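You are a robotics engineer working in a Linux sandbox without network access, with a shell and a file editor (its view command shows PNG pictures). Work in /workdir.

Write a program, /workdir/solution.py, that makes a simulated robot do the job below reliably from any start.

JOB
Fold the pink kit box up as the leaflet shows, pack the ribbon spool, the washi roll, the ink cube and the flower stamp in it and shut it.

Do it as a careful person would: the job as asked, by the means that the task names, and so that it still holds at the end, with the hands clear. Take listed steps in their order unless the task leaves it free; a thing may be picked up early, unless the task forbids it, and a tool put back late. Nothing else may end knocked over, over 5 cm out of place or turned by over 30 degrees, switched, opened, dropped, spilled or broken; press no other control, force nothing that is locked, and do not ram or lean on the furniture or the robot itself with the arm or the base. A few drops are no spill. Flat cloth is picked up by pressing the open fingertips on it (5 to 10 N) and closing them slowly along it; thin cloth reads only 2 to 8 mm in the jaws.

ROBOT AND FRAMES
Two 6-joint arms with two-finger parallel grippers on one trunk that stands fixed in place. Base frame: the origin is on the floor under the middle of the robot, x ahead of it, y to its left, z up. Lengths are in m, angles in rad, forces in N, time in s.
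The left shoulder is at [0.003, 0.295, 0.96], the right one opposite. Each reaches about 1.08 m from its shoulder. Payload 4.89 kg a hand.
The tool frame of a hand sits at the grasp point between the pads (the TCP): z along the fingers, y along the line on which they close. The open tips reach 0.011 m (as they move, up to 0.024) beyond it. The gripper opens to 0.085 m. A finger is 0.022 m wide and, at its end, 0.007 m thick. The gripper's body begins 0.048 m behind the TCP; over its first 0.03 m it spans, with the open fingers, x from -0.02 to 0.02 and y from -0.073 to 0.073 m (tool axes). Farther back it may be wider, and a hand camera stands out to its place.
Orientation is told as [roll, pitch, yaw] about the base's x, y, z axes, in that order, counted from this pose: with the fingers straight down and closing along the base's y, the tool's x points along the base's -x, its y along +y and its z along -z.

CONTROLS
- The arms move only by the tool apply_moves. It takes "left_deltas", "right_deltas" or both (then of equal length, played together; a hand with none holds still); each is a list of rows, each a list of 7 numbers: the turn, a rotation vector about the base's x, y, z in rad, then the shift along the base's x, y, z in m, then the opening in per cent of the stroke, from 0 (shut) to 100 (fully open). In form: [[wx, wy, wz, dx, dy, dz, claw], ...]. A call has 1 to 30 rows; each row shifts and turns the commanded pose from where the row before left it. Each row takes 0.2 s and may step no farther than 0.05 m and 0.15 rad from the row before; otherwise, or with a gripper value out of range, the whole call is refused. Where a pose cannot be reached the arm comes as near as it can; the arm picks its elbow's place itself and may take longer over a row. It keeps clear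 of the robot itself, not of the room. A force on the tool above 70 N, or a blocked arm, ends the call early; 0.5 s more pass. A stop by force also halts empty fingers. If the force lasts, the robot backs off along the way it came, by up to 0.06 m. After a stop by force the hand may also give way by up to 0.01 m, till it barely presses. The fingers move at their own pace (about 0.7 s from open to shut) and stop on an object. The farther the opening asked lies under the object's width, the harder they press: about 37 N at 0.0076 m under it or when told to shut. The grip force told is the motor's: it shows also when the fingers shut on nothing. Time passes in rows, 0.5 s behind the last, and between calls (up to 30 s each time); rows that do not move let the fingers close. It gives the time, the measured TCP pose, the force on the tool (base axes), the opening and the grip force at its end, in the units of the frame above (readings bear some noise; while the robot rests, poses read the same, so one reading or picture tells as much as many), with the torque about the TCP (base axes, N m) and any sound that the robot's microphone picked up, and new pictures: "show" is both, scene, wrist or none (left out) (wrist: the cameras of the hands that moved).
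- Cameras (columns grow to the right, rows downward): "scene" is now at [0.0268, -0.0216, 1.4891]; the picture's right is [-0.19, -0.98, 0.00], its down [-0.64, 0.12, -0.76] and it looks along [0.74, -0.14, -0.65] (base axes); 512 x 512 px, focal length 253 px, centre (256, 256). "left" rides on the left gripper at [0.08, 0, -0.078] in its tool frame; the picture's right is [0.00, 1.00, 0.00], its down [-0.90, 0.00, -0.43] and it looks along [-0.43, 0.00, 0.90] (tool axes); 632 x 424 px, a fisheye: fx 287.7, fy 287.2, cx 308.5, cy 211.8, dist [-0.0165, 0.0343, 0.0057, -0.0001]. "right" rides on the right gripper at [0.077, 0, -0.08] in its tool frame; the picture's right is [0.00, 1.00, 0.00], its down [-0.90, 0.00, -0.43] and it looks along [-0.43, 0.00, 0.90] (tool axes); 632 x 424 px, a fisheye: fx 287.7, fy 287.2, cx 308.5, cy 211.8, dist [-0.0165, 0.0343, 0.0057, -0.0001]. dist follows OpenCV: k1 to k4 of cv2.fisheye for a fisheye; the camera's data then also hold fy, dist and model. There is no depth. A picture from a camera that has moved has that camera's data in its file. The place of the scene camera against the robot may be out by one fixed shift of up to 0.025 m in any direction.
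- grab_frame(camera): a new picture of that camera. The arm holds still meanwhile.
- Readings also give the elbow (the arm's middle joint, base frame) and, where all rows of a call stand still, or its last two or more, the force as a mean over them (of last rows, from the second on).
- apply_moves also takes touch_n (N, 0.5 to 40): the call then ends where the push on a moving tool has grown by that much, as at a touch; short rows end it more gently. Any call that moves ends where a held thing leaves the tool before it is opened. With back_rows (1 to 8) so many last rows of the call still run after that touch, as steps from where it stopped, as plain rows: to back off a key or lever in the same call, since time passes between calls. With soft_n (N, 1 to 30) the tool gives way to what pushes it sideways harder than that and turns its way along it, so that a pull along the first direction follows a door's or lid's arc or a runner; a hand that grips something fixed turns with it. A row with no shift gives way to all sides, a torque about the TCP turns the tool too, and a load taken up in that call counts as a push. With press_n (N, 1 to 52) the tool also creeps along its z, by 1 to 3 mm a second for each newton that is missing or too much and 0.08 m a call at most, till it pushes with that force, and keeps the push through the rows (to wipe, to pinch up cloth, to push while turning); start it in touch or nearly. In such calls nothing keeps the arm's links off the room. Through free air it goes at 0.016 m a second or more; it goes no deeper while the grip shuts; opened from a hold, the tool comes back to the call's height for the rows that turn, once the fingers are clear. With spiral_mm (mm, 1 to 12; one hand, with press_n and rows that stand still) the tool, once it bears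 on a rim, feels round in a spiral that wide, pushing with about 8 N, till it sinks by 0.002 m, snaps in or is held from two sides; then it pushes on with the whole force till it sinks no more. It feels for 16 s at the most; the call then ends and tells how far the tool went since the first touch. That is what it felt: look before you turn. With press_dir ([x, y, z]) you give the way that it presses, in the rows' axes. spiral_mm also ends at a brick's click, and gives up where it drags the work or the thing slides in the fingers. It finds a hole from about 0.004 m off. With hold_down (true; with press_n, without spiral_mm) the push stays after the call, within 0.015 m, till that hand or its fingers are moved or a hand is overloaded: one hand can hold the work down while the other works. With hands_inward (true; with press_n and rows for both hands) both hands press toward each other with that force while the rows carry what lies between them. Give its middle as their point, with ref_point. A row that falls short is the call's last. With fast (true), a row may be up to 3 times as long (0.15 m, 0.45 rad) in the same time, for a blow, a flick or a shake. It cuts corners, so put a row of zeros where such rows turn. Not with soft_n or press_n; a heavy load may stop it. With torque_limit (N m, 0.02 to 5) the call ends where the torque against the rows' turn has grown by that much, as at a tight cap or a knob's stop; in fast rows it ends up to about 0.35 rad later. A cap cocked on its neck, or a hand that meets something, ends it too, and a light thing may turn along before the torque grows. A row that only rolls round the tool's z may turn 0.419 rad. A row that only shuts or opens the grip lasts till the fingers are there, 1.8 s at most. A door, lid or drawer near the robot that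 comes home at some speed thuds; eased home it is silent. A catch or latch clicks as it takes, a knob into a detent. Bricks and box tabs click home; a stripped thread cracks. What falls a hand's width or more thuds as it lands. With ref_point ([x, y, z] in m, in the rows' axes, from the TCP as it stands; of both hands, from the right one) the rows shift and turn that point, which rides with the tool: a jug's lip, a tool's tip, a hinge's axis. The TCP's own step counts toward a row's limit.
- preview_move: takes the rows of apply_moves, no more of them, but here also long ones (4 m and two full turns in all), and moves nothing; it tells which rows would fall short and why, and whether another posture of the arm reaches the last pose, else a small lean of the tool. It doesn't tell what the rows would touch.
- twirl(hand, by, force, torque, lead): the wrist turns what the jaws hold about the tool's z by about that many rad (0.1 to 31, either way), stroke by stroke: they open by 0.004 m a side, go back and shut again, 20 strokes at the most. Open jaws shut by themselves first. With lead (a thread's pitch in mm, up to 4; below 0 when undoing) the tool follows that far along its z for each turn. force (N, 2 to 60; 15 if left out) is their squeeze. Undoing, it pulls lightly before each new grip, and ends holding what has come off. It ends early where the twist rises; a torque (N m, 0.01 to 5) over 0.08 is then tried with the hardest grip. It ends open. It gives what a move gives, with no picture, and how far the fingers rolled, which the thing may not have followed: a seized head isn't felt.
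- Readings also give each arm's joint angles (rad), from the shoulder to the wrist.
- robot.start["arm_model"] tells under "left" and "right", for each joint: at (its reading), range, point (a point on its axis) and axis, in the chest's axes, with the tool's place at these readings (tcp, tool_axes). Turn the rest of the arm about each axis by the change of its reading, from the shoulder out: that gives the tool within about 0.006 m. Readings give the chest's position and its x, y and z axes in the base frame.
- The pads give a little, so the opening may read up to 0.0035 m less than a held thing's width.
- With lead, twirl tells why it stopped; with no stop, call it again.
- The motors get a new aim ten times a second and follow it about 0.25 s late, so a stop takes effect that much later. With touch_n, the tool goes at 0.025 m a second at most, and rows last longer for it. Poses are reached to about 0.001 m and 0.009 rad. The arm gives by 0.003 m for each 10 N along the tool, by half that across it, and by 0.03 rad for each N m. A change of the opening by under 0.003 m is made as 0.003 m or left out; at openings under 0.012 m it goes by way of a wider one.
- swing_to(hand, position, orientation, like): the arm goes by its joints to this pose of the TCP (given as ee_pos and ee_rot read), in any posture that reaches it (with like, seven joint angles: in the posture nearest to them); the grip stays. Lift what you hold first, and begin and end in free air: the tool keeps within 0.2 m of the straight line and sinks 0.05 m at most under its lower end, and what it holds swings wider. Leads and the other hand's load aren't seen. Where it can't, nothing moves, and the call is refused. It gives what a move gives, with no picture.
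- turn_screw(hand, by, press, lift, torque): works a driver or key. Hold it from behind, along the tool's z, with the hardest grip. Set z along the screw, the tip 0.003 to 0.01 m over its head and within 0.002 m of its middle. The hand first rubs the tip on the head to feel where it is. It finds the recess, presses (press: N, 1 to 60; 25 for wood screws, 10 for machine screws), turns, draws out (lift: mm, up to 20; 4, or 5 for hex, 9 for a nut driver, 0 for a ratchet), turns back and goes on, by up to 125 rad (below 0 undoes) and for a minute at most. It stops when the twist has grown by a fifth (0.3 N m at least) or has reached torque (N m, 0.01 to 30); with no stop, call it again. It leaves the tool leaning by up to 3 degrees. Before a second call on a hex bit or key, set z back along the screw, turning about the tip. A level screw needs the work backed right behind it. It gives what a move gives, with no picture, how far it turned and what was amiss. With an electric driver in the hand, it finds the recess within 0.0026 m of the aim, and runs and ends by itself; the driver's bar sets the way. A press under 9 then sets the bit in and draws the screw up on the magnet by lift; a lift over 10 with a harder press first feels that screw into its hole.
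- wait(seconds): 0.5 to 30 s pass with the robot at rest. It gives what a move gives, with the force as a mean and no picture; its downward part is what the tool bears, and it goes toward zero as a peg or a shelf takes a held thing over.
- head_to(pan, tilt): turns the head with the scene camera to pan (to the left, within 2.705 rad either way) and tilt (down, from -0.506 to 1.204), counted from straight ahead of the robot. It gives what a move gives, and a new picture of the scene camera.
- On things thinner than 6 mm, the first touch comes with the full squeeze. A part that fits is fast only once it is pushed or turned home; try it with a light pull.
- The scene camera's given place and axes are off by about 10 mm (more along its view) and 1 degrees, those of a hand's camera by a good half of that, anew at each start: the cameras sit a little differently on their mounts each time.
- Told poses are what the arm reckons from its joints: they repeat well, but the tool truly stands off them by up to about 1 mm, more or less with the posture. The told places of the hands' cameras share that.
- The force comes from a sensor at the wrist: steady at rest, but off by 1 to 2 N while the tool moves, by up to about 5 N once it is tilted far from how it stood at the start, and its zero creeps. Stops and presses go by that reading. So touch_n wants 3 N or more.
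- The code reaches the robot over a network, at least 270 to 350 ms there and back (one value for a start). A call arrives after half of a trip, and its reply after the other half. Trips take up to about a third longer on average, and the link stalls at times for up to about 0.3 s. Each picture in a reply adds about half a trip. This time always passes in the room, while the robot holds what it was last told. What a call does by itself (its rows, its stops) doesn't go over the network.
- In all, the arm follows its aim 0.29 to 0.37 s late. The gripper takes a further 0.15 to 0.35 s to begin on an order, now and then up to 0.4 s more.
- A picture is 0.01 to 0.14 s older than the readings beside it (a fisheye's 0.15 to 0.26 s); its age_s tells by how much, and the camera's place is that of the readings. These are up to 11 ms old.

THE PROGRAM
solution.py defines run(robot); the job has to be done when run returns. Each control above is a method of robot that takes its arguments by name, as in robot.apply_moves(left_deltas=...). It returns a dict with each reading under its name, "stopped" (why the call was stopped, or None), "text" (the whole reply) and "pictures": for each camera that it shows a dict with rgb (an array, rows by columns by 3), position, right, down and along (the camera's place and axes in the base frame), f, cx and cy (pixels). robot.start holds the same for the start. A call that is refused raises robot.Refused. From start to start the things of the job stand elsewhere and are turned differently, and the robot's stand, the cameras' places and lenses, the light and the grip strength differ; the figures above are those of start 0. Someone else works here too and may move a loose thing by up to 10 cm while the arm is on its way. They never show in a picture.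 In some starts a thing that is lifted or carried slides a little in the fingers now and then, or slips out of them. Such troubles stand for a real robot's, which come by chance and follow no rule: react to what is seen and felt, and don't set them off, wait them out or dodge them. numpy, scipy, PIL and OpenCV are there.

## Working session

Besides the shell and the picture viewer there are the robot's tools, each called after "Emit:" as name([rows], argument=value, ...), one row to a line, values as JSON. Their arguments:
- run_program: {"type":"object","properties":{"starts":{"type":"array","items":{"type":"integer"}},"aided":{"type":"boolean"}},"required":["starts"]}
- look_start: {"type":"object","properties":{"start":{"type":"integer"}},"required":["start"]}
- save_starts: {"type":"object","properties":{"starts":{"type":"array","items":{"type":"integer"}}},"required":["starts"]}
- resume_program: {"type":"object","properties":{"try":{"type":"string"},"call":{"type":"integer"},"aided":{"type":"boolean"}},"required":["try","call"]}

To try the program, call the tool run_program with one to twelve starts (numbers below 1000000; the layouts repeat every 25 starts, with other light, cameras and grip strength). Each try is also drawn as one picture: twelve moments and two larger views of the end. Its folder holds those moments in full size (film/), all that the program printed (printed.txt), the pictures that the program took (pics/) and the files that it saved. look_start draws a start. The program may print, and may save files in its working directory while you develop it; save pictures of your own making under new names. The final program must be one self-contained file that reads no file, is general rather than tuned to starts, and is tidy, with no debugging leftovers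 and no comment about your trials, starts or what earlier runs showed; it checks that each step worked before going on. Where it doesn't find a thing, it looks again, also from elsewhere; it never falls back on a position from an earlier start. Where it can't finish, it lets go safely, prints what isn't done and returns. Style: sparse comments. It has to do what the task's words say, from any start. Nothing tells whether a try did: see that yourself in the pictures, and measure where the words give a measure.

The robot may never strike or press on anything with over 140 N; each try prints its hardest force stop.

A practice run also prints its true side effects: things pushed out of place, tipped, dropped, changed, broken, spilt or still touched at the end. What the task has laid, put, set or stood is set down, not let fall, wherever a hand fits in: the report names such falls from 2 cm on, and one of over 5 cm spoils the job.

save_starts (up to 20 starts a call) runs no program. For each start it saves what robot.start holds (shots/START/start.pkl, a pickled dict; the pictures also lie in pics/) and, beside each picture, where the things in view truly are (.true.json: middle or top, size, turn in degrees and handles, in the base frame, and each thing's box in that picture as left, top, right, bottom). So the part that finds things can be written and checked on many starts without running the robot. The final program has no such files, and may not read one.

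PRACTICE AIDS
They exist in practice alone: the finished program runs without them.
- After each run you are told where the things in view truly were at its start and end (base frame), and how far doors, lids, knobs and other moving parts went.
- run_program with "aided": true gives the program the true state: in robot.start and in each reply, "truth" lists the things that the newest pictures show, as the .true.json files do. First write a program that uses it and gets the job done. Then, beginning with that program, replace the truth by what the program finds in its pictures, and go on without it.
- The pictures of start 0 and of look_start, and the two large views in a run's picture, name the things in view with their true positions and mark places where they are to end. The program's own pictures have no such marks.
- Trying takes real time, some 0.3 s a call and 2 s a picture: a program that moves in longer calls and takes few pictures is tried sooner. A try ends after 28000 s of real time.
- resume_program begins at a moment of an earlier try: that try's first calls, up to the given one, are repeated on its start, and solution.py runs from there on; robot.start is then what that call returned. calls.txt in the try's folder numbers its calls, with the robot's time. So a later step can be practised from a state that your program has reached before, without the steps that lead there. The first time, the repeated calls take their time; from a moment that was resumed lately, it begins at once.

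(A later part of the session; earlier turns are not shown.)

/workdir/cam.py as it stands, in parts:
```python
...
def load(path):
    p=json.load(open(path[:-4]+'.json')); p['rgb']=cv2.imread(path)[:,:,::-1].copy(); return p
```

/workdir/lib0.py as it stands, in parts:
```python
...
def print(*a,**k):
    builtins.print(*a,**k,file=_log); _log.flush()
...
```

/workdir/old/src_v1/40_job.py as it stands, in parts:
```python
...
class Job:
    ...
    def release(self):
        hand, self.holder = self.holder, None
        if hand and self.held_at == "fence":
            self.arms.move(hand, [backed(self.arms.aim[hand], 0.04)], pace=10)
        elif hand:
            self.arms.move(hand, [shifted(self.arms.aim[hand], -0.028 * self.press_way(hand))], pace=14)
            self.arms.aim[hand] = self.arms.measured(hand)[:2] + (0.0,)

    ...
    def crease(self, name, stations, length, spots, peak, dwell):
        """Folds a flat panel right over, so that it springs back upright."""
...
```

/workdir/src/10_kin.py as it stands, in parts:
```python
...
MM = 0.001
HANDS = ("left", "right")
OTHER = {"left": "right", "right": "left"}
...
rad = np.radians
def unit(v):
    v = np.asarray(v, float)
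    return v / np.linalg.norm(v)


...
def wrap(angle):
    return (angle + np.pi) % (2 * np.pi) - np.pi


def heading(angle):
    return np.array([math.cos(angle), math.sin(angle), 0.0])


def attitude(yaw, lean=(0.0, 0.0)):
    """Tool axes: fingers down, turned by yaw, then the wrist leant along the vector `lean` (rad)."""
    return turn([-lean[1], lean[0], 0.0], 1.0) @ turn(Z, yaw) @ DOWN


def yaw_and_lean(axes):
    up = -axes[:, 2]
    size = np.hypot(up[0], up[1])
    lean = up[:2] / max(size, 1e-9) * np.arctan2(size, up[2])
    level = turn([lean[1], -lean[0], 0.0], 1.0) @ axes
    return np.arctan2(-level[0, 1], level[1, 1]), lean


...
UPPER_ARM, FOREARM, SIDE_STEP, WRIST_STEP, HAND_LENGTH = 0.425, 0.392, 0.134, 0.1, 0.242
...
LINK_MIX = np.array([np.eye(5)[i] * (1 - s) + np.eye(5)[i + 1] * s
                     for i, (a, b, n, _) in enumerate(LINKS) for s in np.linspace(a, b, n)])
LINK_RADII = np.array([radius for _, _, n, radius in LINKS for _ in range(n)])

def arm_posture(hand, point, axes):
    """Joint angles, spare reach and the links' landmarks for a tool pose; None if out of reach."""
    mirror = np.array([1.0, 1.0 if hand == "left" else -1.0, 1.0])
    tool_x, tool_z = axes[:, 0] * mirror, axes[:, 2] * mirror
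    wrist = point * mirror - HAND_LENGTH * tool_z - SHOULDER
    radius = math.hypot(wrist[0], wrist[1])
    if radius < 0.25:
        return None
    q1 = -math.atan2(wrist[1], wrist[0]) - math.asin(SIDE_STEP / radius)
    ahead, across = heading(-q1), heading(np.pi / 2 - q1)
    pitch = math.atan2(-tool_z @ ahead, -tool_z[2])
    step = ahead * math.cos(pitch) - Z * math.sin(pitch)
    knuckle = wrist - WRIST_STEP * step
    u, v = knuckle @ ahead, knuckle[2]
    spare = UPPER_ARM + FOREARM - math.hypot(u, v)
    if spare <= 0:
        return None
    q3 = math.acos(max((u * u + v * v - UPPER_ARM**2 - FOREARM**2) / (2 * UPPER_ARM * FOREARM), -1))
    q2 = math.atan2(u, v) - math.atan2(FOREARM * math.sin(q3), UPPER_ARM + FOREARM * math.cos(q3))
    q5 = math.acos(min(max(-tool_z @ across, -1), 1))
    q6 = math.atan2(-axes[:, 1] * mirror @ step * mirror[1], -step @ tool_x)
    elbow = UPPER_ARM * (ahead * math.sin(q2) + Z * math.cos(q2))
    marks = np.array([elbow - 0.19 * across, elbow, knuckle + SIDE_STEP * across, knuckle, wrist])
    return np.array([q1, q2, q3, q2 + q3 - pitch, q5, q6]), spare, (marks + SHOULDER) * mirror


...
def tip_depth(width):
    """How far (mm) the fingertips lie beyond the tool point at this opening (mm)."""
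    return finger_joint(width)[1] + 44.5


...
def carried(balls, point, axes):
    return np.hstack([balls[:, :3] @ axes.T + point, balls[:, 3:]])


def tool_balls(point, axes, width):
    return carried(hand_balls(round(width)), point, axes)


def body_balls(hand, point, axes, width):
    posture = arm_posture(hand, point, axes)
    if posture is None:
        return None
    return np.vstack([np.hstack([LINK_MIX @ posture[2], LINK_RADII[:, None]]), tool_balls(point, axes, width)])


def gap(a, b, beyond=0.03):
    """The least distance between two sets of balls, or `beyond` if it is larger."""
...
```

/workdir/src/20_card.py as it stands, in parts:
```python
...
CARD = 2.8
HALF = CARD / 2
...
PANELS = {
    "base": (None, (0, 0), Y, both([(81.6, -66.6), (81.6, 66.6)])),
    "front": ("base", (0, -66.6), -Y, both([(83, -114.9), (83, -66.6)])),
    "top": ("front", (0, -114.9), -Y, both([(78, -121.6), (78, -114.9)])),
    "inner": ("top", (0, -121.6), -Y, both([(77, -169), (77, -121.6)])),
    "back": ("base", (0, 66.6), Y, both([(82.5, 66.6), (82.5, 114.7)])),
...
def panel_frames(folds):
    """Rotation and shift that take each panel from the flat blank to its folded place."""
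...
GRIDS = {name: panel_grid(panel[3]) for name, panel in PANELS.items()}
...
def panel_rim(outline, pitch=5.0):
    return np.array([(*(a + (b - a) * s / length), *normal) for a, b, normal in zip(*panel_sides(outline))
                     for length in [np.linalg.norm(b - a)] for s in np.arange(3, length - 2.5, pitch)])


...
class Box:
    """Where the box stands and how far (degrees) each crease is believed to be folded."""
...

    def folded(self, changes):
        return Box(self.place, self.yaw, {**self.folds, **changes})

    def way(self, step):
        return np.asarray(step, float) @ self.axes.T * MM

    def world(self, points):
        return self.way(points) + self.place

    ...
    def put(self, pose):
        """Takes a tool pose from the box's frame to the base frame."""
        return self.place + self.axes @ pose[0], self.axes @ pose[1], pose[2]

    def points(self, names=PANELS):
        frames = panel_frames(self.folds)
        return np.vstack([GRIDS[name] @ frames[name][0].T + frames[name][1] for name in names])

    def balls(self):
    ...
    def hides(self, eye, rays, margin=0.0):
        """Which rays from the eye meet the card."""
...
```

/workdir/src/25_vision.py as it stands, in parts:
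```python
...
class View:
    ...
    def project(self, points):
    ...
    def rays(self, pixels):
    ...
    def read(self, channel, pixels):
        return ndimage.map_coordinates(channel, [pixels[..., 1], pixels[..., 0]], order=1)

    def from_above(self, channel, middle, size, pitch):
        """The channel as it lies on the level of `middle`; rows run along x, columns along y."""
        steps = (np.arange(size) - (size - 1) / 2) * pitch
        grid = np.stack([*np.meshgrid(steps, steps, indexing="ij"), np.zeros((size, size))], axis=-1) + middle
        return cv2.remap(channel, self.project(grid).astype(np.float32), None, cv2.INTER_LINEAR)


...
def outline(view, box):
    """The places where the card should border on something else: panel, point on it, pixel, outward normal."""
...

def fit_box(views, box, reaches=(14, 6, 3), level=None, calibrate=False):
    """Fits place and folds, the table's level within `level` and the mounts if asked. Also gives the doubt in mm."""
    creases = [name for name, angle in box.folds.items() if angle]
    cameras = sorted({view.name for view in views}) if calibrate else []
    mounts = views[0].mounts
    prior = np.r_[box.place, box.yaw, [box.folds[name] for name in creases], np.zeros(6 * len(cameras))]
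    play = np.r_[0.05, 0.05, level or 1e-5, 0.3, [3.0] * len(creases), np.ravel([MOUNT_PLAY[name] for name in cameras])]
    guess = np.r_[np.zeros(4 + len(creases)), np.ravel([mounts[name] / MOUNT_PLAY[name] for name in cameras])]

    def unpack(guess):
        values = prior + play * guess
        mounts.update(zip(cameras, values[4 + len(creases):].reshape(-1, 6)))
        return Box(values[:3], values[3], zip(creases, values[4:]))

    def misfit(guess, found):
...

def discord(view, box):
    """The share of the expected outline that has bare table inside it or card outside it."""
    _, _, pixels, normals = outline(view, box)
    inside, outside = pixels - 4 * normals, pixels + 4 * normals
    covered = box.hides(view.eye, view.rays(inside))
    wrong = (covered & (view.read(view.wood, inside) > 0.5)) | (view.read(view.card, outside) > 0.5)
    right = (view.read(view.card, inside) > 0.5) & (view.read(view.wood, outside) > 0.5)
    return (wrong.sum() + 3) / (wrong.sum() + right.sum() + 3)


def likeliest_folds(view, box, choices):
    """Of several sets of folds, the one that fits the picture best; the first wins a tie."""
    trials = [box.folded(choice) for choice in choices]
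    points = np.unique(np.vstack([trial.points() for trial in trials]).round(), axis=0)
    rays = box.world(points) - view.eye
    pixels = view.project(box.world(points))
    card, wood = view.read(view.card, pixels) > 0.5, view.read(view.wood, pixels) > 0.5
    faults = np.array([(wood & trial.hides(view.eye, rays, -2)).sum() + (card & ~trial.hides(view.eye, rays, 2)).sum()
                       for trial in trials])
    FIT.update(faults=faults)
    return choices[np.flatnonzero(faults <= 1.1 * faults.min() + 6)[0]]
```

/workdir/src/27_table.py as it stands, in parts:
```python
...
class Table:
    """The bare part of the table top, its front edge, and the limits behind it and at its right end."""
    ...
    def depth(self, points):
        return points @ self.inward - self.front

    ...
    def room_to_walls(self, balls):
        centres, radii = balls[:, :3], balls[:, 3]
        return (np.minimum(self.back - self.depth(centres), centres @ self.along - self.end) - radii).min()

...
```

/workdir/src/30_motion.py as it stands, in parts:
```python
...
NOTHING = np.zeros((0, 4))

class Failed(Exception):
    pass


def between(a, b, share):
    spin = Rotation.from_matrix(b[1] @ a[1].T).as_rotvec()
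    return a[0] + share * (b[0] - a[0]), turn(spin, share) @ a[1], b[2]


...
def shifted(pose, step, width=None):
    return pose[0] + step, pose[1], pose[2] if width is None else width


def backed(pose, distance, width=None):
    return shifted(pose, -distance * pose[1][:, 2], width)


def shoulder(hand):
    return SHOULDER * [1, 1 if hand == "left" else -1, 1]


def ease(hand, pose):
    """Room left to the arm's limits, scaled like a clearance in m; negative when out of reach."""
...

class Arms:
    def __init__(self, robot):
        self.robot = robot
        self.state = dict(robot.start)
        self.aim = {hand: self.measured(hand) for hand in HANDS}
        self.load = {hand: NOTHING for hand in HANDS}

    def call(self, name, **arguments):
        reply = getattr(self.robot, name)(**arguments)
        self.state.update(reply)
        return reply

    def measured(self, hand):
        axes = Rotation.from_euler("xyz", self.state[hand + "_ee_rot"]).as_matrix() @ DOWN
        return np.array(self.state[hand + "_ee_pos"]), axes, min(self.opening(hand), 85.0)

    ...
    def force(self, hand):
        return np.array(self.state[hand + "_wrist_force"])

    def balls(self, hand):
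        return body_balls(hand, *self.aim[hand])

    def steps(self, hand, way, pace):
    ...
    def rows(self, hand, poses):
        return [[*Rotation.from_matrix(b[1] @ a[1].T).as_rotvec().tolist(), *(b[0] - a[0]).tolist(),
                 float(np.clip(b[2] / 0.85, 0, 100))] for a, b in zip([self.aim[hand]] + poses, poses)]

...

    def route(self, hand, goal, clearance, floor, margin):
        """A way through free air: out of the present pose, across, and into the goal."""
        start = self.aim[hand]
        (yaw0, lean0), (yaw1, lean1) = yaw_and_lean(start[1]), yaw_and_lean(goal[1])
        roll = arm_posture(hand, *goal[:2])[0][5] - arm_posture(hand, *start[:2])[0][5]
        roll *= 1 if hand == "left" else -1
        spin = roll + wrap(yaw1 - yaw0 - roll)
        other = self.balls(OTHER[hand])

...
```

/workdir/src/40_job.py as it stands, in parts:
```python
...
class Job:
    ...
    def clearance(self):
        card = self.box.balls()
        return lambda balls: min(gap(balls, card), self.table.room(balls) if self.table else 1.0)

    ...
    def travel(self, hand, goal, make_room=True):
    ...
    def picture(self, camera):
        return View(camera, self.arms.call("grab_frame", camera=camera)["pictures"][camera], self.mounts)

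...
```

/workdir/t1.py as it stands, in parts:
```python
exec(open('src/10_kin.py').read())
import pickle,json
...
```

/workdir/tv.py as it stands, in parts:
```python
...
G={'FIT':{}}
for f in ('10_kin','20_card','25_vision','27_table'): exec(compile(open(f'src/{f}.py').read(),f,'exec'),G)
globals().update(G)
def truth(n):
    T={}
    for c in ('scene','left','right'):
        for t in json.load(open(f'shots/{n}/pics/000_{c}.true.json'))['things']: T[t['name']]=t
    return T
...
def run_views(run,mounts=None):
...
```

View /workdir/v2.png

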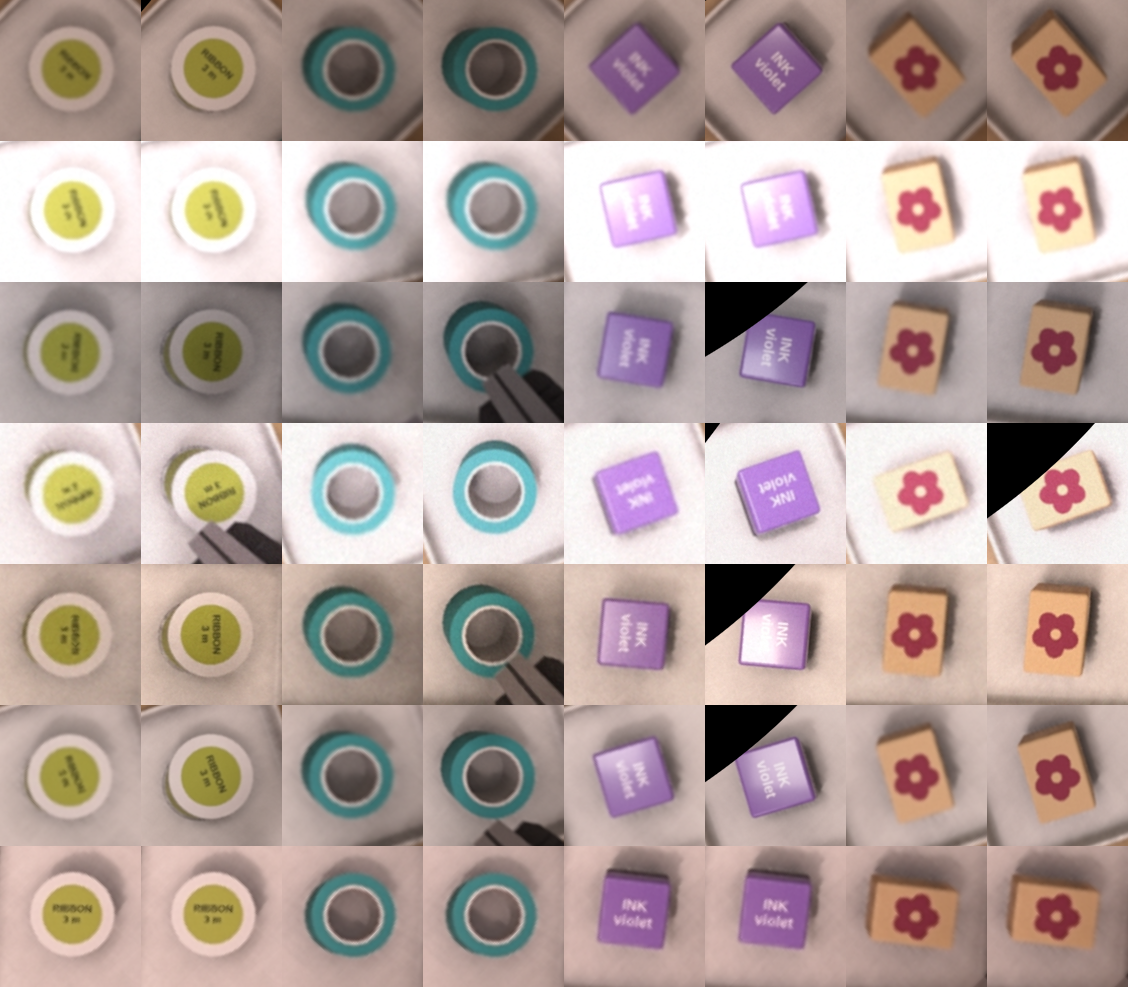

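```bash
cd /workdir && for n in 101 123; do tail -n 3 runs/024_start$n/log.txt | cut -c1-150; done
cat > src/28_goods.py <<'E'


# ---------------------------------------------------------------- the goods (mm)

# `mark` gives the inner and outer radius of the colour on top; `slot` is its place in the box.
Good = collections.namedtuple("Good", "name length width height round mark colour slot")
GOODS = [
    Good("ribbon spool", 42, 42, 20, True, (0, 14.5), lambda r, y: (y > 0.11) & (y - r > 0.09), (-25, -22)),
    Good("washi roll", 42, 42, 16, True, (15.5, 21), lambda r, y: (r < -0.06) & (r + y < -0.065), (-25, 26)),
    Good("ink cube", 34, 34, 20, False, (0, 19), lambda r, y: (y < -0.045) & (r + y < 0.025), (28, -23)),
    Good("flower stamp", 42, 30, 20, False, (0, 10.5), lambda r, y: (r > 0.2) & (r + y > 0.17), (28, 24)),
]
TRAY_FLOOR = 0.004


def spot_good(view, good, near, span, allowed=None):
    """How well the good's colour mark is matched within `span` of the point `near` on its top, and where."""
    pitch = max(MM, span / 200)
    size, half = 2 * int((span + 0.03) / pitch) + 1, int(0.03 / pitch)
    mask = view.from_above(good.colour(view.red, view.yellow).astype(np.float32), near, size, pitch)
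    radius = np.hypot(*np.mgrid[-half:half + 1, -half:half + 1]) * pitch / MM
    inner, outer = good.mark
    mark, border = (radius >= inner) & (radius <= outer), (radius < inner - 2) | (abs(radius - outer - 5) < 3)
    match = cv2.matchTemplate(mask, np.float32(mark / mark.sum() - border / border.sum()), cv2.TM_CCORR)
    places = near + np.c_[(np.indices(match.shape).reshape(2, -1).T - len(match) // 2) * pitch, np.zeros(match.size)]
    scores = match.ravel() * (allowed(places) if allowed else 1)
    close = (scores >= 0.95 * scores.max()) & (np.linalg.norm(places - places[scores.argmax()], axis=1) < 0.01)
    return scores.max(), places[close].mean(0)


def square_up(view, good, top):
    """The middle and yaw at which the outline of the good's top lies best on edges of the picture."""
    a, b = good.length / 2, good.width / 2
    rim = panel_rim([(-a, -b), (a, -b), (a, b), (-a, b)], 2.0)
    across = np.c_[rim[:, :2] + np.multiply.outer([-1.0, 1.0], rim[:, 2:]), np.zeros((2, len(rim), 1))]
    channels = (view.red, view.yellow, 0.15 * np.log(view.light + 45))

    def contrast(trials):
        pixels = view.project(np.array([Box(*trial).world(across) for trial in trials]))
        return np.sqrt(np.linalg.norm([np.diff(view.read(c, pixels), axis=1)[:, 0] for c in channels], axis=0)).mean(1)

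    shifts = [np.array([x, y, 0]) * MM for x in range(-3, 4) for y in range(-3, 4)]
    trials = [(top + shift, yaw) for shift in shifts for yaw in rad(range(0, 180, 2))]
    return trials[contrast(trials).argmax()]
E
sed -i "s/'27_table')/'27_table','28_goods')/" tv.py
cat > /tmp/g2.py <<'E'
exec(open('tv.py').read())
for n in (100,101,104,107,108,109,113,114,115,119,121,123):
    d,m=pickle.load(open(f'/tmp/cal{n}.pkl','rb')); vs=run_views(f'024_start{n}',m); box=Box(d['place'],d['yaw'])
    tab=Table(vs[1:10],box); T=truth(n%25); t=time.time()
    ok=lambda p:(tab.depth(p)>0)&(tab.depth(p)<tab.back)&(p@tab.along>tab.end)
    out=[]
    for g in GOODS:
        c=np.array(T[g.name]['centre']); c[2]=T[g.name]['foot_top_z'][1]
        far=[spot_good(v,g,box.place+Z*(0.004+g.height*MM),0.6,ok) for v in vs[1:10]]
        good=[s for s,p in far if np.linalg.norm(p-c)<0.02]; bad=[s for s,p in far if np.linalg.norm(p-c)>=0.02]
        s='%s %d %.2f/%.2f'%(g.name[:3],len(good),max(good+[0]),max(bad+[0]))
        for v in vs[10:11]:
            sc,p=spot_good(v,g,c+[.02,.03,0],0.15,ok); s+=' [%.2f %.1f'%(sc,np.linalg.norm(p-c)/MM)
            if not g.round:
                p,y=square_up(v,g,p); per=np.pi if g.length!=g.width else np.pi/2
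                s+=' %.1f %.0f'%(np.linalg.norm(p-c)/MM,np.degrees((y-rad(T[g.name]['yaw'])+per/2)%per-per/2))
            s+=']'
        out.append(s)
    print(n,' | '.join(out),'t%.1f'%(time.time()-t))
E
python3 /tmp/g2.py
```

```text
    raise Failed(f"the {hand} hand was stopped on its way: {stopped}")
<run_path>.Failed: the right hand was stopped on its way: stopped in row 4 (right hand): the arm was blocked; the commanded pose is now the measured o

    raise Failed(f"the {hand} hand was stopped on its way: {stopped}")
<run_path>.Failed: the right hand was stopped on its way: stopped in row 5 (right hand): the arm was blocked; the commanded pose is now the measured o

100 rib 3 0.81/0.89 [0.93 0.7] | was 3 0.38/0.14 [0.82 0.7] | ink 4 0.75/0.00 [0.86 1.0 1.0 0] | flo 4 0.65/0.12 [0.77 0.7 1.6 0] t2.2
101 rib 1 0.69/0.86 [0.92 1.5] | was 2 0.35/0.00 [0.92 2.1] | ink 3 0.64/0.10 [0.62 3.3 2.0 -1] | flo 2 0.52/0.24 [0.67 1.3 1.3 -1] t2.0
104 rib 3 0.95/0.35 | was 3 0.74/0.00 | ink 5 0.75/0.07 | flo 2 0.75/0.37 t1.2
107 rib 4 0.91/0.00 | was 5 0.50/0.00 | ink 6 0.75/0.00 | flo 4 0.71/0.00 t1.3
108 rib 2 0.83/0.88 [0.94 0.0] | was 2 0.50/0.06 [0.94 2.0] | ink 4 0.65/0.55 [0.91 1.6 1.6 -1] | flo 3 0.48/0.00 [0.72 2.1 2.1 -1] t2.3
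109 rib 3 0.75/0.68 | was 3 0.42/0.11 | ink 5 0.72/0.60 | flo 4 0.30/0.00 t1.4
113 rib 6 0.97/0.00 | was 4 0.80/0.09 | ink 4 0.65/0.02 | flo 3 0.59/0.40 t1.2
114 rib 4 0.84/0.00 [0.94 1.0] | was 5 0.71/0.00 [0.96 0.7] | ink 2 0.63/0.62 [0.90 0.5 0.5 0] | flo 4 0.37/0.04 [0.68 2.2 2.2 0] t3.0
115 rib 3 0.83/0.85 [0.97 0.4] | was 3 0.45/0.00 [0.86 1.6] | ink 6 0.79/0.00 [0.80 0.4 0.4 -2] | flo 6 0.73/0.00 [0.80 1.0 1.0 0] t1.9
119 rib 4 0.96/0.00 | was 4 0.69/0.10 | ink 2 0.68/0.57 | flo 1 0.40/0.00 t1.3
121 rib 3 0.82/0.39 [0.95 0.8] | was 4 0.42/0.15 [0.90 1.4] | ink 6 0.68/0.00 [0.78 0.7 0.7 0] | flo 5 0.65/0.00 [0.77 1.1 1.1 0] t2.1
123 rib 3 0.79/0.79 [0.93 1.4] | was 3 0.38/0.00 [0.88 0.8] | ink 3 0.80/0.63 [0.90 2.6 2.6 -2] | flo 2 0.71/0.04 [0.82 0.5 0.5 0] t2.0
```

```bash
cd /workdir && cat > /tmp/g3.py <<'E'
exec(open('tv.py').read())
for n in (100,101,108,115,123,109,114):
    d,m=pickle.load(open(f'/tmp/cal{n}.pkl','rb')); vs=run_views(f'024_start{n}',m); box=Box(d['place'],d['yaw'])
    tab=Table(vs[1:10],box); T=truth(n%25)
    ok=lambda p:(tab.depth(p)>0)&(tab.depth(p)<tab.back)&(p@tab.along>tab.end)
    for g in GOODS:
        c=np.array(T[g.name]['centre']); c[2]=T[g.name]['foot_top_z'][1]
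        for v in vs[1:10]:
            s,p=spot_good(v,g,box.place+Z*(0.004+g.height*MM),0.6,ok)
            if s>0.5 and np.linalg.norm(p-c)>=0.02: print(n,g.name,v.tag,round(s,2),(p-c).round(3))
    for v in vs[10:]:
        R=v.told@np.array([[0,1,0],[-.9,0,-.43],[-.43,0,.9]]); p=v.picture['position']-R@[.077,0,-.08]
        b=body_balls('right',p,R,0); print(n,v.tag,p.round(3),np.round(yaw_and_lean(R)[1],2),'wall room',round(tab.room_to_walls(b),3))
E
python3 /tmp/g3.py; tail -n 3 runs/024_start101/calls.txt | cut -c1-400
```

```text
100 ribbon spool 008_left 0.89 [-0.012  0.037 -0.   ]
100 031_right [ 0.84  -0.486  0.911] [ 0.01 -0.  ] wall room 0.03
100 034_right [ 0.83  -0.497  0.834] [-0.  0.] wall room 0.022
101 ribbon spool 007_left 0.86 [-0.004  0.04  -0.   ]
101 030_right [ 0.731 -0.55   0.911] [ 0. -0.] wall room -0.019
108 ribbon spool 007_left 0.88 [-0.019  0.039  0.   ]
108 ink cube 007_left 0.55 [-0.013  0.022  0.   ]
108 030_right [ 0.833 -0.466  0.912] [0. 0.] wall room -0.009
108 033_right [ 0.821 -0.475  0.833] [-0.   -0.01] wall room -0.017
115 ribbon spool 007_left 0.85 [-0.017  0.035  0.   ]
115 030_right [ 0.805 -0.47   0.912] [-0. -0.] wall room -0.006
115 033_right [ 0.793 -0.482  0.833] [0. 0.] wall room -0.014
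123 ribbon spool 007_left 0.79 [-0.009  0.034 -0.   ]
123 ink cube 007_left 0.63 [-0.002  0.022 -0.   ]
123 030_right [ 0.712 -0.486  0.912] [-0. -0.] wall room -0.02
109 ribbon spool 007_left 0.68 [-0.023  0.038  0.   ]
109 ink cube 019_right 0.6 [-0.01   0.019  0.   ]
114 ink cube 005_left 0.51 [0.003 0.021 0.   ]
114 ink cube 007_left 0.62 [-0.009  0.023  0.   ]
114 031_right [ 0.752 -0.34   0.911] [0. 0.] wall room 0.046
114 034_right [ 0.741 -0.352  0.833] [0. 0.] wall room 0.036
23 55.3 s apply_moves
24 55.6 s grab_frame
25 57.4 s apply_moves
```

```bash
cd /workdir && python3 - <<'E'
p='src/30_motion.py'; s=open(p).read()
s=s.replace('''class Failed(Exception):
    pass
''','''class Failed(Exception):
    """The job cannot go on."""


class Setback(Exception):
    """A step has to be broken off and begun again."""
''')
s=s.replace('''class Arms:
''','''def path_ease(hand, poses, least=0.0):
    """The least ease along the poses; -1 if it falls below `least` or the wrist would have to unwind."""
    worst = 0.02
    for pose in poses:
        worst = min(worst, ease(hand, pose))
        if worst < least:
            return -1.0
    rolls = [arm_posture(hand, *pose[:2])[0][5] for pose in poses]
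    return worst if np.all(np.abs(np.diff(rolls)) < np.pi) else -1.0


class Arms:
''')
a=s.index('    def route(self')
s=s[:a]+'''    def move_both(self, goals):
        stopped = self.call("apply_moves", show="none",
                            **{hand + "_deltas": self.rows(hand, [goal]) for hand, goal in goals.items()})["stopped"]
        for hand, goal in goals.items():
            self.aim[hand] = self.measured(hand)[:2] + (goal[2],) if stopped else goal
        return stopped

    def route(self, hand, goal, clearance, floor, margin):
        """A way through free air: out of the present pose, across, and into the goal."""
        start, other = self.aim[hand], self.balls(OTHER[hand])
        if gap(body_balls(hand, *goal), other) < margin:
            return None
        (yaw0, lean0), (yaw1, lean1) = yaw_and_lean(start[1]), yaw_and_lean(goal[1])
        roll = arm_posture(hand, *goal[:2])[0][5] - arm_posture(hand, *start[:2], 0.02)[0][5]
        roll *= 1 if hand == "left" else -1
        spin = roll + wrap(yaw1 - yaw0 - roll)

        def room(pose):
            balls = np.vstack([body_balls(hand, *pose, 0.02), carried(self.load[hand], *pose[:2])])
            return min(gap(balls, other) - margin, clearance(balls))

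        tight = [(pose, min(room(pose), 0.012) - 0.003) for pose in (start, goal)]

        def slack(pose):
            if ease(hand, pose) < -0.002:
                return -1.0
            return room(pose) - min(near + 0.15 * np.linalg.norm(pose[0] - end[0]) for end, near in tight + [(pose, 0.012)])

        inward = unit((shoulder(hand) - (start[0] + goal[0]) / 2) * [1, 1, 0])
        best, best_slack = None, -0.01
        for bow, height, axial in itertools.product((0.0, 0.08, 0.18), (0.06, 0.085, 0.12, 0.18, 0.25), (False, True)):
            ends = []
            for point, axes, _ in (start, goal):
                up = -axes[:, 2] if axial else Z
                ends.append(point + up * max(floor + height - point[2], 0) / max(up[2], 0.5))
            count = int(max(np.linalg.norm(ends[1] - ends[0]) + 2 * bow, 0.01) / 0.04 + 1)
            count = max(count, int(np.hypot(spin, np.linalg.norm(lean1 - lean0)) / 0.125) + 1)
            way = [(ends[0] + s * (ends[1] - ends[0]) + inward * bow * np.sin(np.pi * s),
                    attitude(yaw0 + s * spin, lean0 + s * (lean1 - lean0)), goal[2] if s else start[2])
                   for s in np.linspace(0, 1, count + 1)] + [goal]
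            probes = [between(start, way[0], s) for s in (0.25, 0.5, 0.75)] + way[:-1]
            probes += [between(way[-2], goal, s) for s in (0.25, 0.5, 0.75)]
            least = 1.0
            for pose in probes:
                least = min(least, slack(pose))
                if least <= best_slack:
                    break
            if least >= 0:
                return way
            if least > best_slack:
                best, best_slack = way, least
        return best
'''
s=s.replace("        return body_balls(hand, *self.aim[hand])\n","        return body_balls(hand, *self.aim[hand], 0.02)\n")
open(p,'w').write(s)

p='src/10_kin.py'; s=open(p).read()
s=s.replace('''def arm_posture(hand, point, axes):
    """Joint angles, spare reach and the links' landmarks for a tool pose; None if out of reach."""''','''def arm_posture(hand, point, axes, stretch=0.0):
    """Joint angles, spare reach and the links' landmarks for a tool pose; None if out of reach by over `stretch`."""''')
s=s.replace("    if spare <= 0:\n","    if spare <= -stretch:\n")
s=s.replace("q3 = math.acos(max((u * u + v * v - UPPER_ARM**2 - FOREARM**2) / (2 * UPPER_ARM * FOREARM), -1))","q3 = math.acos(min(max((u * u + v * v - UPPER_ARM**2 - FOREARM**2) / (2 * UPPER_ARM * FOREARM), -1), 1))")
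s=s.replace('''def body_balls(hand, point, axes, width):
    posture = arm_posture(hand, point, axes)
    if posture is None:
        return None
    return np.vstack([np.hstack([LINK_MIX @ posture[2], LINK_RADII[:, None]]), tool_balls(point, axes, width)])
''','''def body_balls(hand, point, axes, width, stretch=0.0):
    marks = arm_posture(hand, point, axes, stretch)[2]
    return np.vstack([np.hstack([LINK_MIX @ marks, LINK_RADII[:, None]]), tool_balls(point, axes, width)])
''')
open(p,'w').write(s)

p='src/25_vision.py'; s=open(p).read()
s=s.replace('''def fit_box(views, box, reaches=(14, 6, 3), level=None, calibrate=False):
    """Fits place and folds, the table's level within `level` and the mounts if asked. Also gives the doubt in mm."""''','''def fit_box(views, box, reaches=(14, 6, 3), shift=0.05, level=1e-5, calibrate=False):
    """Fits folds, place (within `shift`), level (within `level`) and, if asked, the mounts. Also gives the doubt in mm."""''')
s=s.replace("play = np.r_[0.05, 0.05, level or 1e-5, 0.3,","play = np.r_[shift, shift, level, 6 * shift,")
a=s.index('def discord'); b=s.index('def likeliest')
s=s[:a]+'''def discord(view, box):
    """The share of the expected outline that has bare table inside it or card outside it."""
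    _, _, pixels, normals = outline(view, box)
    step = max(3.0, 0.004 * view.focal[0] / np.linalg.norm(view.eye - box.place))
    inside, outside = pixels - step * normals, pixels + step * normals
    covered = box.hides(view.eye, view.rays(inside))
    wrong = (covered & (view.read(view.wood, inside) > 0.5)) | (view.read(view.card, outside) > 0.5)
    right = (view.read(view.card, inside) > 0.5) & (view.read(view.wood, outside) > 0.5)
    FIT.update(wrong=wrong.sum(), right=right.sum())
    return wrong.sum() / (wrong.sum() + right.sum() + 15)


'''+s[b:]
open(p,'w').write(s)

p='src/20_card.py'; s=open(p).read()
s=s.replace('''    def folded(self, changes):
        return Box(self.place, self.yaw, {**self.folds, **changes})
''','''    def folded(self, changes):
        return Box(self.place, self.yaw, {**self.folds, **changes})

    def moved(self, place, yaw):
        return Box(place, yaw, self.folds)
''')
s=s.replace('''    def points(self, names=PANELS):
        frames = panel_frames(self.folds)
        return np.vstack([GRIDS[name] @ frames[name][0].T + frames[name][1] for name in names])
''','''    def points(self):
        return np.vstack([GRIDS[name] @ rotation.T + shift for name, (rotation, shift) in panel_frames(self.folds).items()])
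''')
open(p,'w').write(s)
E
cat > src/35_steps.py <<'E'


# ---------------------------------------------------------------- the folds (poses in the box's frame)

# `path` samples the working hand's way; `footing` has to lie on the table.
Work = collections.namedtuple("Work", "cost path footing data")
Hold = collections.namedtuple("Hold", "room key path footing")
MIDDLE = (0, 0, 0)
WALL_TOP = (0, -63.3, 51)
FENCE = "fence"


def ring(degrees):
    return np.cos(rad(degrees)), np.sin(rad(degrees))


def finger_yaw(direction, finger):
    """The tool yaw that puts this finger (-1, 1) on the side of the given direction."""
    return np.arctan2(-finger * direction[0], finger * direction[1])


def tip_pose(point, yaw, lean=(0, 0), width=0.0, finger=0):
    """Tool pose with the tip of one finger (-1, 1), or the middle between both, at a point (mm)."""
    axes = attitude(yaw, lean)
    return (np.asarray(point, float) - axes @ [0, finger * width / 2, tip_depth(width)]) * MM, axes, width


def hinged(pose, name, folds):
    """The pose as it is carried along with a panel when the creases are folded."""
    rotation, shift = panel_frames(folds)[name]
    return rotation @ pose[0] + shift * MM, rotation @ pose[1], pose[2]


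def on_panel(name, folds, point):
    rotation, shift = panel_frames(folds)[name]
    return rotation @ point + shift


def edge_pose(crease, out, finger, reach, height):
    """One finger outside a panel, the tip of its pad `reach` out from the crease and `height` up."""
    return tip_pose(crease + out * reach + Z * height, finger_yaw(out, finger), 0.09 * out[:2], 60.0, finger)


def lift_edge(job, hand, at, length, force, angle, curl=0.0):
    """Presses a pad against the edge of a flat panel and takes the panel up by friction."""
    arms, start = job.arms, at(length + 6, 0)
    job.travel(hand, job.box.put(at(length + 6, 5)))
    touched = job.go(hand, [at(length + 6, -4)], pace=0.7, touch_n=3)
    level = (arms.measured(hand)[0] - job.box.put(start)[0])[2] / MM - 0.6
    REP(job, hand, 'touch %.1f' % level)
    if not touched:
        raise Setback("the finger did not find the table")
    out = unit(job.box.way(at(1, 0)[0] - at(0, 0)[0]))
    free, reach, push = arms.force(hand) @ out, length, 0.0
    for _ in range(5):
        reach -= min(5.0, (force - push) / 2.2)
        job.go(hand, [at(reach, level)], pace=3)
        push = arms.force(hand) @ out - free
        REP(job, hand, 'in')
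        if push > force - 1.5:
            break
    radius, arc = length - force / 2.2, []
    for a in np.degrees(np.r_[np.arange(1.7, 30, 1.7), np.arange(32, rad(angle) * radius, 3.5)] / radius):
        (c, s), chord = ring(a), radius - curl * a / angle
        arc.append(at(reach - radius + chord * c, level + (chord + 1) * s))
    job.go(hand, arc, pace=9)
    REP(job, hand, 'arc')


class Step:
    """A piece of the job: ways to work it, spots to hold the card at meanwhile, and the folds that it leaves.

    `sweeps` are folds passed on the way; `mishaps` are those in which a failed attempt may end.
    """
    hands, spots, sweeps, mishaps, result, scenery = HANDS, [], [], [], {}, []

    def card(self):
        return np.unique(np.vstack([Box(MIDDLE, 0, folds).balls() for folds in self.scenery]).round(4), axis=0)

    @functools.cached_property
    def holds(self):
        """Ways to stand the shut fingers on the spots, the roomiest first."""
        card, holds = self.card(), []
        for spot in [(*spot, CARD)[:3] for spot in self.spots]:
            near = card[np.linalg.norm(card[:, :3] / MM - spot, axis=1) > 25]
            twists = (0, 180) if spot == WALL_TOP else (0, 180, 40, -40, 140, -140)
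            for key in itertools.product(rad(range(0, 360, 30)), (0.3, 0.55, 0.8), rad(twists)):
                bearing, size, twist = key
                lean = heading(bearing)
                middle = spot + 11 * abs(np.cos(twist)) * (Z * np.sin(size) - lean * np.cos(size))
                pose = tip_pose(middle + 2 * Z, bearing + twist, size * lean[:2])
                balls = tool_balls(*pose)
                far = balls[np.linalg.norm(balls[:, :3] - pose[0], axis=1) > 0.06]
                room = min((far[:, 2] - far[:, 3]).min() - 0.015, gap(balls, near) - 0.002)
                if room > 0:
                    holds.append(Hold(room, (spot, key), [pose, shifted(pose, 0.05 * Z)], spot))
        return sorted(holds, key=lambda hold: -hold.room)

    def is_done(self, job, view, folds):
        return all(job.box.folds.get(name) == angle for name, angle in self.result.items())


class Crease(Step):
    """Folds a flat panel right over, so that it springs back to `rest`."""

    def __init__(self, label, name, length, stations, spots, peak, rest):
        self.label, self.name, self.length, self.spots, self.peak = label, name, length, spots, peak
        self.result, self.mishaps = {name: rest}, [{name: a} for a in (0, 25, 50)]
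        self.sweeps = [{name: a} for a in (130, 170)]
        _, (x, y), out, _ = PANELS[name]
        self.works = []
        for finger, (rank, station) in itertools.product((-1, 1), enumerate(stations)):
            point = np.array([x, y, 0.0]) + np.abs(np.cross(out, Z)) * station
            at = functools.partial(edge_pose, point, out, finger)
            path = [at(length + 6, 0), at(length + 6, 70), at(0, 45), at(-0.6 * length, 4), at(-0.6 * length, 70)]
            self.works.append(Work(0.001 * rank, path, point + out * (length + 10), at))

    def perform(self, job, hand, at):
        radius = 0.6 * self.length
        lift_edge(job, hand, at, self.length, 12, 65)
        job.go(hand, [at(radius * c + HALF * s, HALF + radius * s - HALF * c)
                      for c, s in map(ring, np.linspace(90, self.peak, 5))], pace=8)
        REP(job, hand, 'over')
        job.arms.call("wait", seconds=6.5)
        back = [at((radius + 3) * c + 4 * s, 4 + (radius + 3) * s) for c, s in map(ring, np.linspace(self.peak - 10, 80, 4))]
        job.go(hand, back + [at(22, 36), at(22, 62)], pace=15)


class Ear(Step):
    """Takes an ear between the jaws as in a fork and turns it round its crease."""
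    spots, peak = [(0, 100), (0, 150), (0, 200), (0, -100), (0, -140)], 152

    def __init__(self, kind, side):
        self.label, self.side, self.end = f"turn a {kind} in", side, -1 if kind == "front ear" else 1
        self.result, self.mishaps = {(kind, side): 86}, [{(kind, side): a} for a in (0, 45)]
        self.sweeps = [{(kind, side): a} for a in (45, 135)]
        self.works = [Work(0.0, [self.ready(yaw, 24), self.ready(yaw, 65)]
                           + [self.fork(yaw, a) for a in np.linspace(0, self.peak, 8)], MIDDLE, yaw) for yaw in rad([90, 270])]

    def fork(self, yaw, angle, width=6.0, height=24.0, outward=0.0):
        c, s = ring(angle)
        point = (self.side * (81.6 + outward - 38 * s), self.end * (63.4 + 38 * c), height)
        return tip_pose(point, yaw + self.side * self.end * rad(angle), width=width)

    def ready(self, yaw, height):
        return self.fork(yaw, 0, 44.0, height, 6.0)

    def perform(self, job, hand, yaw):
        at = functools.partial(self.fork, yaw)
        job.travel(hand, job.box.put(self.ready(yaw, 65)))
        job.go(hand, [self.ready(yaw, 24)] + [at(0)] * 5, pace=25)
        job.go(hand, [at(a) for a in np.linspace(7, self.peak, 23)])
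        REP(job, hand, 'peak')
        job.arms.call("wait", seconds=5)
        job.go(hand, [at(a) for a in np.linspace(self.peak, 90, 10)] + [at(88, 22.0)] * 3 + [at(88, 22.0, 75)], pace=25)


class FrontWall(Step):
    """Raises the front wall, rolls its upper half over the ears and presses the tabs home."""
    label, spots, length = "roll the front wall over and lock its tabs", [(0, 45), (0, 25), (0, 10), (0, 0)], 102.4
    result = {"front": 90, "top": 90, "inner": 90, ("side", -1): 89, ("side", 1): 89, ("front ear", -1): 90, ("front ear", 1): 90}
    mishaps = [dict(zip(("front", "top", "inner"), folds)) for folds in ((0, 0, 0), (29, 24, 1), (54, 40, 10), (54, 55, 50))]
    sweeps = [{"top": a, "inner": a} for a in (20, 45, 65)]

    def __init__(self):
        self.works, self.clicks = [], 0
        for finger in (-1, 1):
            path = [self.outside(finger, r, z) for r, z in ((self.length + 6, 0), (50, 80), (0, 115))]
            path += [self.astride(finger, y, z) for y, z in ((-178, 45), (-41, 80), (-41, 14))]
            self.works.append(Work(0.0, path, (0, -179, 0), finger))

    @staticmethod
    def outside(finger, reach, height):
        return edge_pose(-66.6 * Y, -Y, finger, reach, height)

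    @staticmethod
    def astride(finger, y, z, width=32.0):
        return tip_pose((0, y, z), finger_yaw(-Y, finger), width=width, finger=-finger)

    def perform(self, job, hand, finger):
        at, on = functools.partial(self.outside, finger), functools.partial(self.astride, finger)

        def middle(z, width=0.0):
            return tip_pose((0, WALL_TOP[1], z), finger_yaw(-Y, finger), width=width)

        if job.box.folds.get("front", 0) < 15:
            lift_edge(job, hand, at, self.length, 9.5, 60, curl=9)
            job.go(hand, [at(25, 86), at(-8, 84)], pace=10)
            job.go(hand, [at(40, 80), at(95, 62), at(95, 95)], pace=20)
            REP(job, hand, 'raised', True)
            job.go(hand, [on(-178, 100)], pace=30)
        else:
            job.travel(hand, job.box.put(on(-178, 100)))
        job.go(hand, [on(-178, 45)], pace=30)
        job.go(hand, [on(-155, 48), on(-125, 70), on(-100, 79), on(-78, 80)], pace=10)
        job.go(hand, [on(-62, 76), on(-50, 67), on(-42, 57), on(-41, 50), on(-41, 25), on(-38, 10), on(-38, 4.5)], pace=5)
        REP(job, hand, 'down')
        job.arms.clicks = 0
        for width in (26.0, 20.0, 15.0):
            job.go(hand, [on(-68.5 + width, 4.5, width)] * 3)
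        job.go(hand, [middle(4.5)] * 3)
        REP(job, hand, 'pinch', True)
        job.go(hand, [middle(6, 24.0)] * 4 + [middle(60, 24.0)] + [middle(60)] * 4 + [middle(53)], pace=15)
        job.go(hand, [middle(35)], pace=3)
        REP(job, hand, 'pressed')
        job.go(hand, [middle(75)], pace=10)
        self.clicks = job.arms.clicks

    def is_done(self, job, view, folds):
        return self.clicks > 0 and super().is_done(job, view, folds)


FLOOR_SPOTS = [(x, y) for x in (-45, 0, 45) for y in (-20, -8, 10)]


class LiftLid(Step):
    """Lifts lid and back wall off the table by a wing, so that a finger fits under them."""
    label, spots = "lift the lid off the table", FLOOR_SPOTS
    result, mishaps, sweeps = {"back": 24}, [{"back": 0}], [{"back": 55}]

    def __init__(self):
        self.works = [Work(0.0, [self.pinch(grip, 0, 40, 50)] + [self.pinch(grip, a, 40) for a in (0, 30, 55)]
                           + [self.pinch(grip, 30, 40, 50)], MIDDLE, grip)
                      for grip in itertools.product((-1, 1), rad([90, 270]), rad([30, 45]))]

    @staticmethod
    def pinch(grip, angle, width=0.0, away=0.0):
        side, yaw, slant = grip
        pose = backed(tip_pose((77 * side, 176, 18), yaw, (0, slant), width), away * MM)
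        return hinged(pose, "lid", {"back": angle, "lid": angle / 9})

    def perform(self, job, hand, grip):
        at = functools.partial(self.pinch, grip)
        job.travel(hand, job.box.put(at(0, 40, 50)))
        job.go(hand, [at(0, 40)] + [at(0)] * 5, pace=20)
        job.go(hand, [at(a) for a in range(5, 56, 5)])
        job.arms.call("wait", seconds=4)
        job.go(hand, [at(a) for a in np.linspace(50, 30, 4)] + [at(30, 40)] * 3 + [at(30, 40, 50)])


class BackWall(Step):
    """Sweeps the back wall upright from behind the lid."""
    label, spots = "raise the back wall", FLOOR_SPOTS + [WALL_TOP]
    result, mishaps = {"back": 52, "lid": 13}, [{"back": 24, "lid": 0}]
    sweeps = [{"back": 90, "lid": a} for a in (0, 15, 30)]
    angles = ((14, 0), (26, 0), (38, 0), (50, 1), (62, 3), (74, 6), (84, 12), (89, 20), (90, 30))

    def __init__(self):
        self.works = []
        for yaw, slant in itertools.product(rad([90, 270]), (0.5, 0.7)):
            way = [self.behind(yaw, slant, {"back": back, "lid": lid}) for back, lid in self.angles]
            way.insert(0, shifted(way[0], 0.02 * Y))
            self.works.append(Work(0.0, way, MIDDLE, way))

    @staticmethod
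    def behind(yaw, slant, folds):
        """The shut fingers behind the lid's far edge, or on its outside once it leans forward."""
        _, along, face = panel_frames(folds)["lid"][0].T
        shaft, front = Y * np.sin(slant) + Z * np.cos(slant), Z * np.sin(slant) - Y * np.cos(slant)
        corner = on_panel("lid", folds, [0, 237.6, 0]) - 16 * (shaft if face @ shaft > 0 else along)
        return tip_pose(corner - 11 * front, yaw, (0, slant))

    def perform(self, job, hand, way):
        job.travel(hand, job.box.put(way[0]))
        job.go(hand, way[1:], pace=12)
        job.arms.call("wait", seconds=7)
        job.go(hand, way[-2:3:-1], pace=15)


class Shut(Step):
    """Sweeps the lid over from behind, tucks the flap in with the other hand and presses the lid home."""
    label = "tuck the flap in and shut the lid"
    result = {"back": 88, "lid": 92, "flap": 88, ("back ear", -1): 90, ("back ear", 1): 90}
    mishaps = ([{"back": 53, "lid": a, "flap": 74} for a in (13, 28, 42, 55)]
               + [{"back": 86, "lid": a, "flap": 85} for a in (70, 80)])
    sweeps = [{"back": 89, "lid": a} for a in (0, 30, 50)]
    sweep = ((48, 5, 108), (58, 12, 108), (68, 18, 104), (78, 24, 98), (85, 30, 92), (89, 38, 82), (89, 47, 73), (90, 55), (90, 62))
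    fence_corner = np.array([0, -68.5, 38])

    def __init__(self):
        self.works = [Work(0.0, [self.astride(finger, *a) for a in self.sweep + ((90, 90),)], MIDDLE, finger) for finger in (-1, 1)]

    @functools.cached_property
    def holds(self):
        """Ways to stand the open fingers against the outside of the front wall."""
        front = Y * np.cos(0.6) + Z * np.sin(0.6)
        poses = [tip_pose(self.fence_corner - 11 * front, yaw, (0, -0.6), 85.0) for yaw in rad([90, 270])]
        return [Hold(0.02, (FENCE, i), [pose, backed(pose, 0.03), self.tuck(pose, 62, 60)], MIDDLE) for i, pose in enumerate(poses)]

    def tuck(self, fence, lid, flap, down=26.0):
        corner = on_panel("flap", {"back": 89.5, "lid": lid, "flap": flap}, [0, 237.6 + down, 0])
        return shifted(fence, (corner - self.fence_corner) * MM)

    @staticmethod
    def astride(finger, back, lid, reach=None):
        """One open finger on the lid; without `reach` the other one stands against the back wall."""
        c, s = ring(back + lid - 90)
        slant = min(rad(180 - back - lid) + np.arcsin((16.6 * s - 1.9 * c + HALF) / 85), rad(46))
        if reach is None:
            return tip_pose((0, 68.5, 33), finger_yaw(-Y, finger), (0, slant), 85.0, -finger)
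        thickness = max(0.0, 7 * np.cos(slant + rad(back + lid - 90)))
        point = on_panel("lid", {"back": back, "lid": lid}, [0, 114.7 + reach, -thickness])
        return tip_pose(point, finger_yaw(-Y, finger), (0, slant), 85.0, finger)

    def perform(self, job, hand, finger):
        arms, other, fence = job.arms, job.holder, job.hold.path[0]
        at, tuck = functools.partial(self.astride, finger), functools.partial(self.tuck, fence)
        way = [at(*a) for a in self.sweep]
        job.travel(hand, job.box.put(shifted(way[0], 0.02 * Y)))
        job.go(hand, way, pace=10)
        REP(job, hand, 'swept', True)
        free = arms.force(hand)

        def check():
            REP(job, hand, 'shutting')
            if np.linalg.norm(arms.force(hand) - free) > 10:
                job.release()
                job.go(hand, way[:2:-1], pace=12)
                raise Setback("the lid met the rim of the box")

        job.go(other, [shifted(fence, (8 * Z - 32 * Y) * MM), shifted(tuck(62, 63), -0.016 * Y)], pace=12)
        job.go(other, [tuck(62, a) for a in np.linspace(63, 104, 5)], pace=6)
        REP(job, other, 'tucked', True)
        for lid, flap, down in ((66, 104, 26), (70, 103, 23), (75, 101, 14)):
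            arms.move_both({hand: job.box.put(at(90, lid)), other: job.box.put(tuck(lid, flap, down))})
            check()
        job.go(hand, [at(90, 77.5)])
        check()
        job.release()
        job.go(hand, [at(90, 84)], pace=3)
        check()
        job.go(hand, [at(90, 90), at(90, 94)], pace=3)
        REP(job, hand, 'shut', True)
        arms.call("wait", seconds=5)
        job.go(hand, [shifted(at(90, 90), (z * Z + 4 * Y) * MM) for z in (8, 25, 60)], pace=10)
E
python3 - <<'E'
p='/workdir/src/30_motion.py'; s=open(p).read()
s=s.replace('''        self.load = {hand: NOTHING for hand in HANDS}
''','''        self.load = {hand: NOTHING for hand in HANDS}
        self.clicks = 0
''').replace('''        self.state.update(reply)
''','''        self.state.update(reply)
        self.clicks += "".join(re.findall("heard:.*", reply["text"])).count("click")
''')
open(p,'w').write(s)
E
grep -h "heard" -r runs/*/log.txt | sort | uniq -c
```

```text
      7    TXT heard: click, click
      1    TXT heard: thud, thud
```

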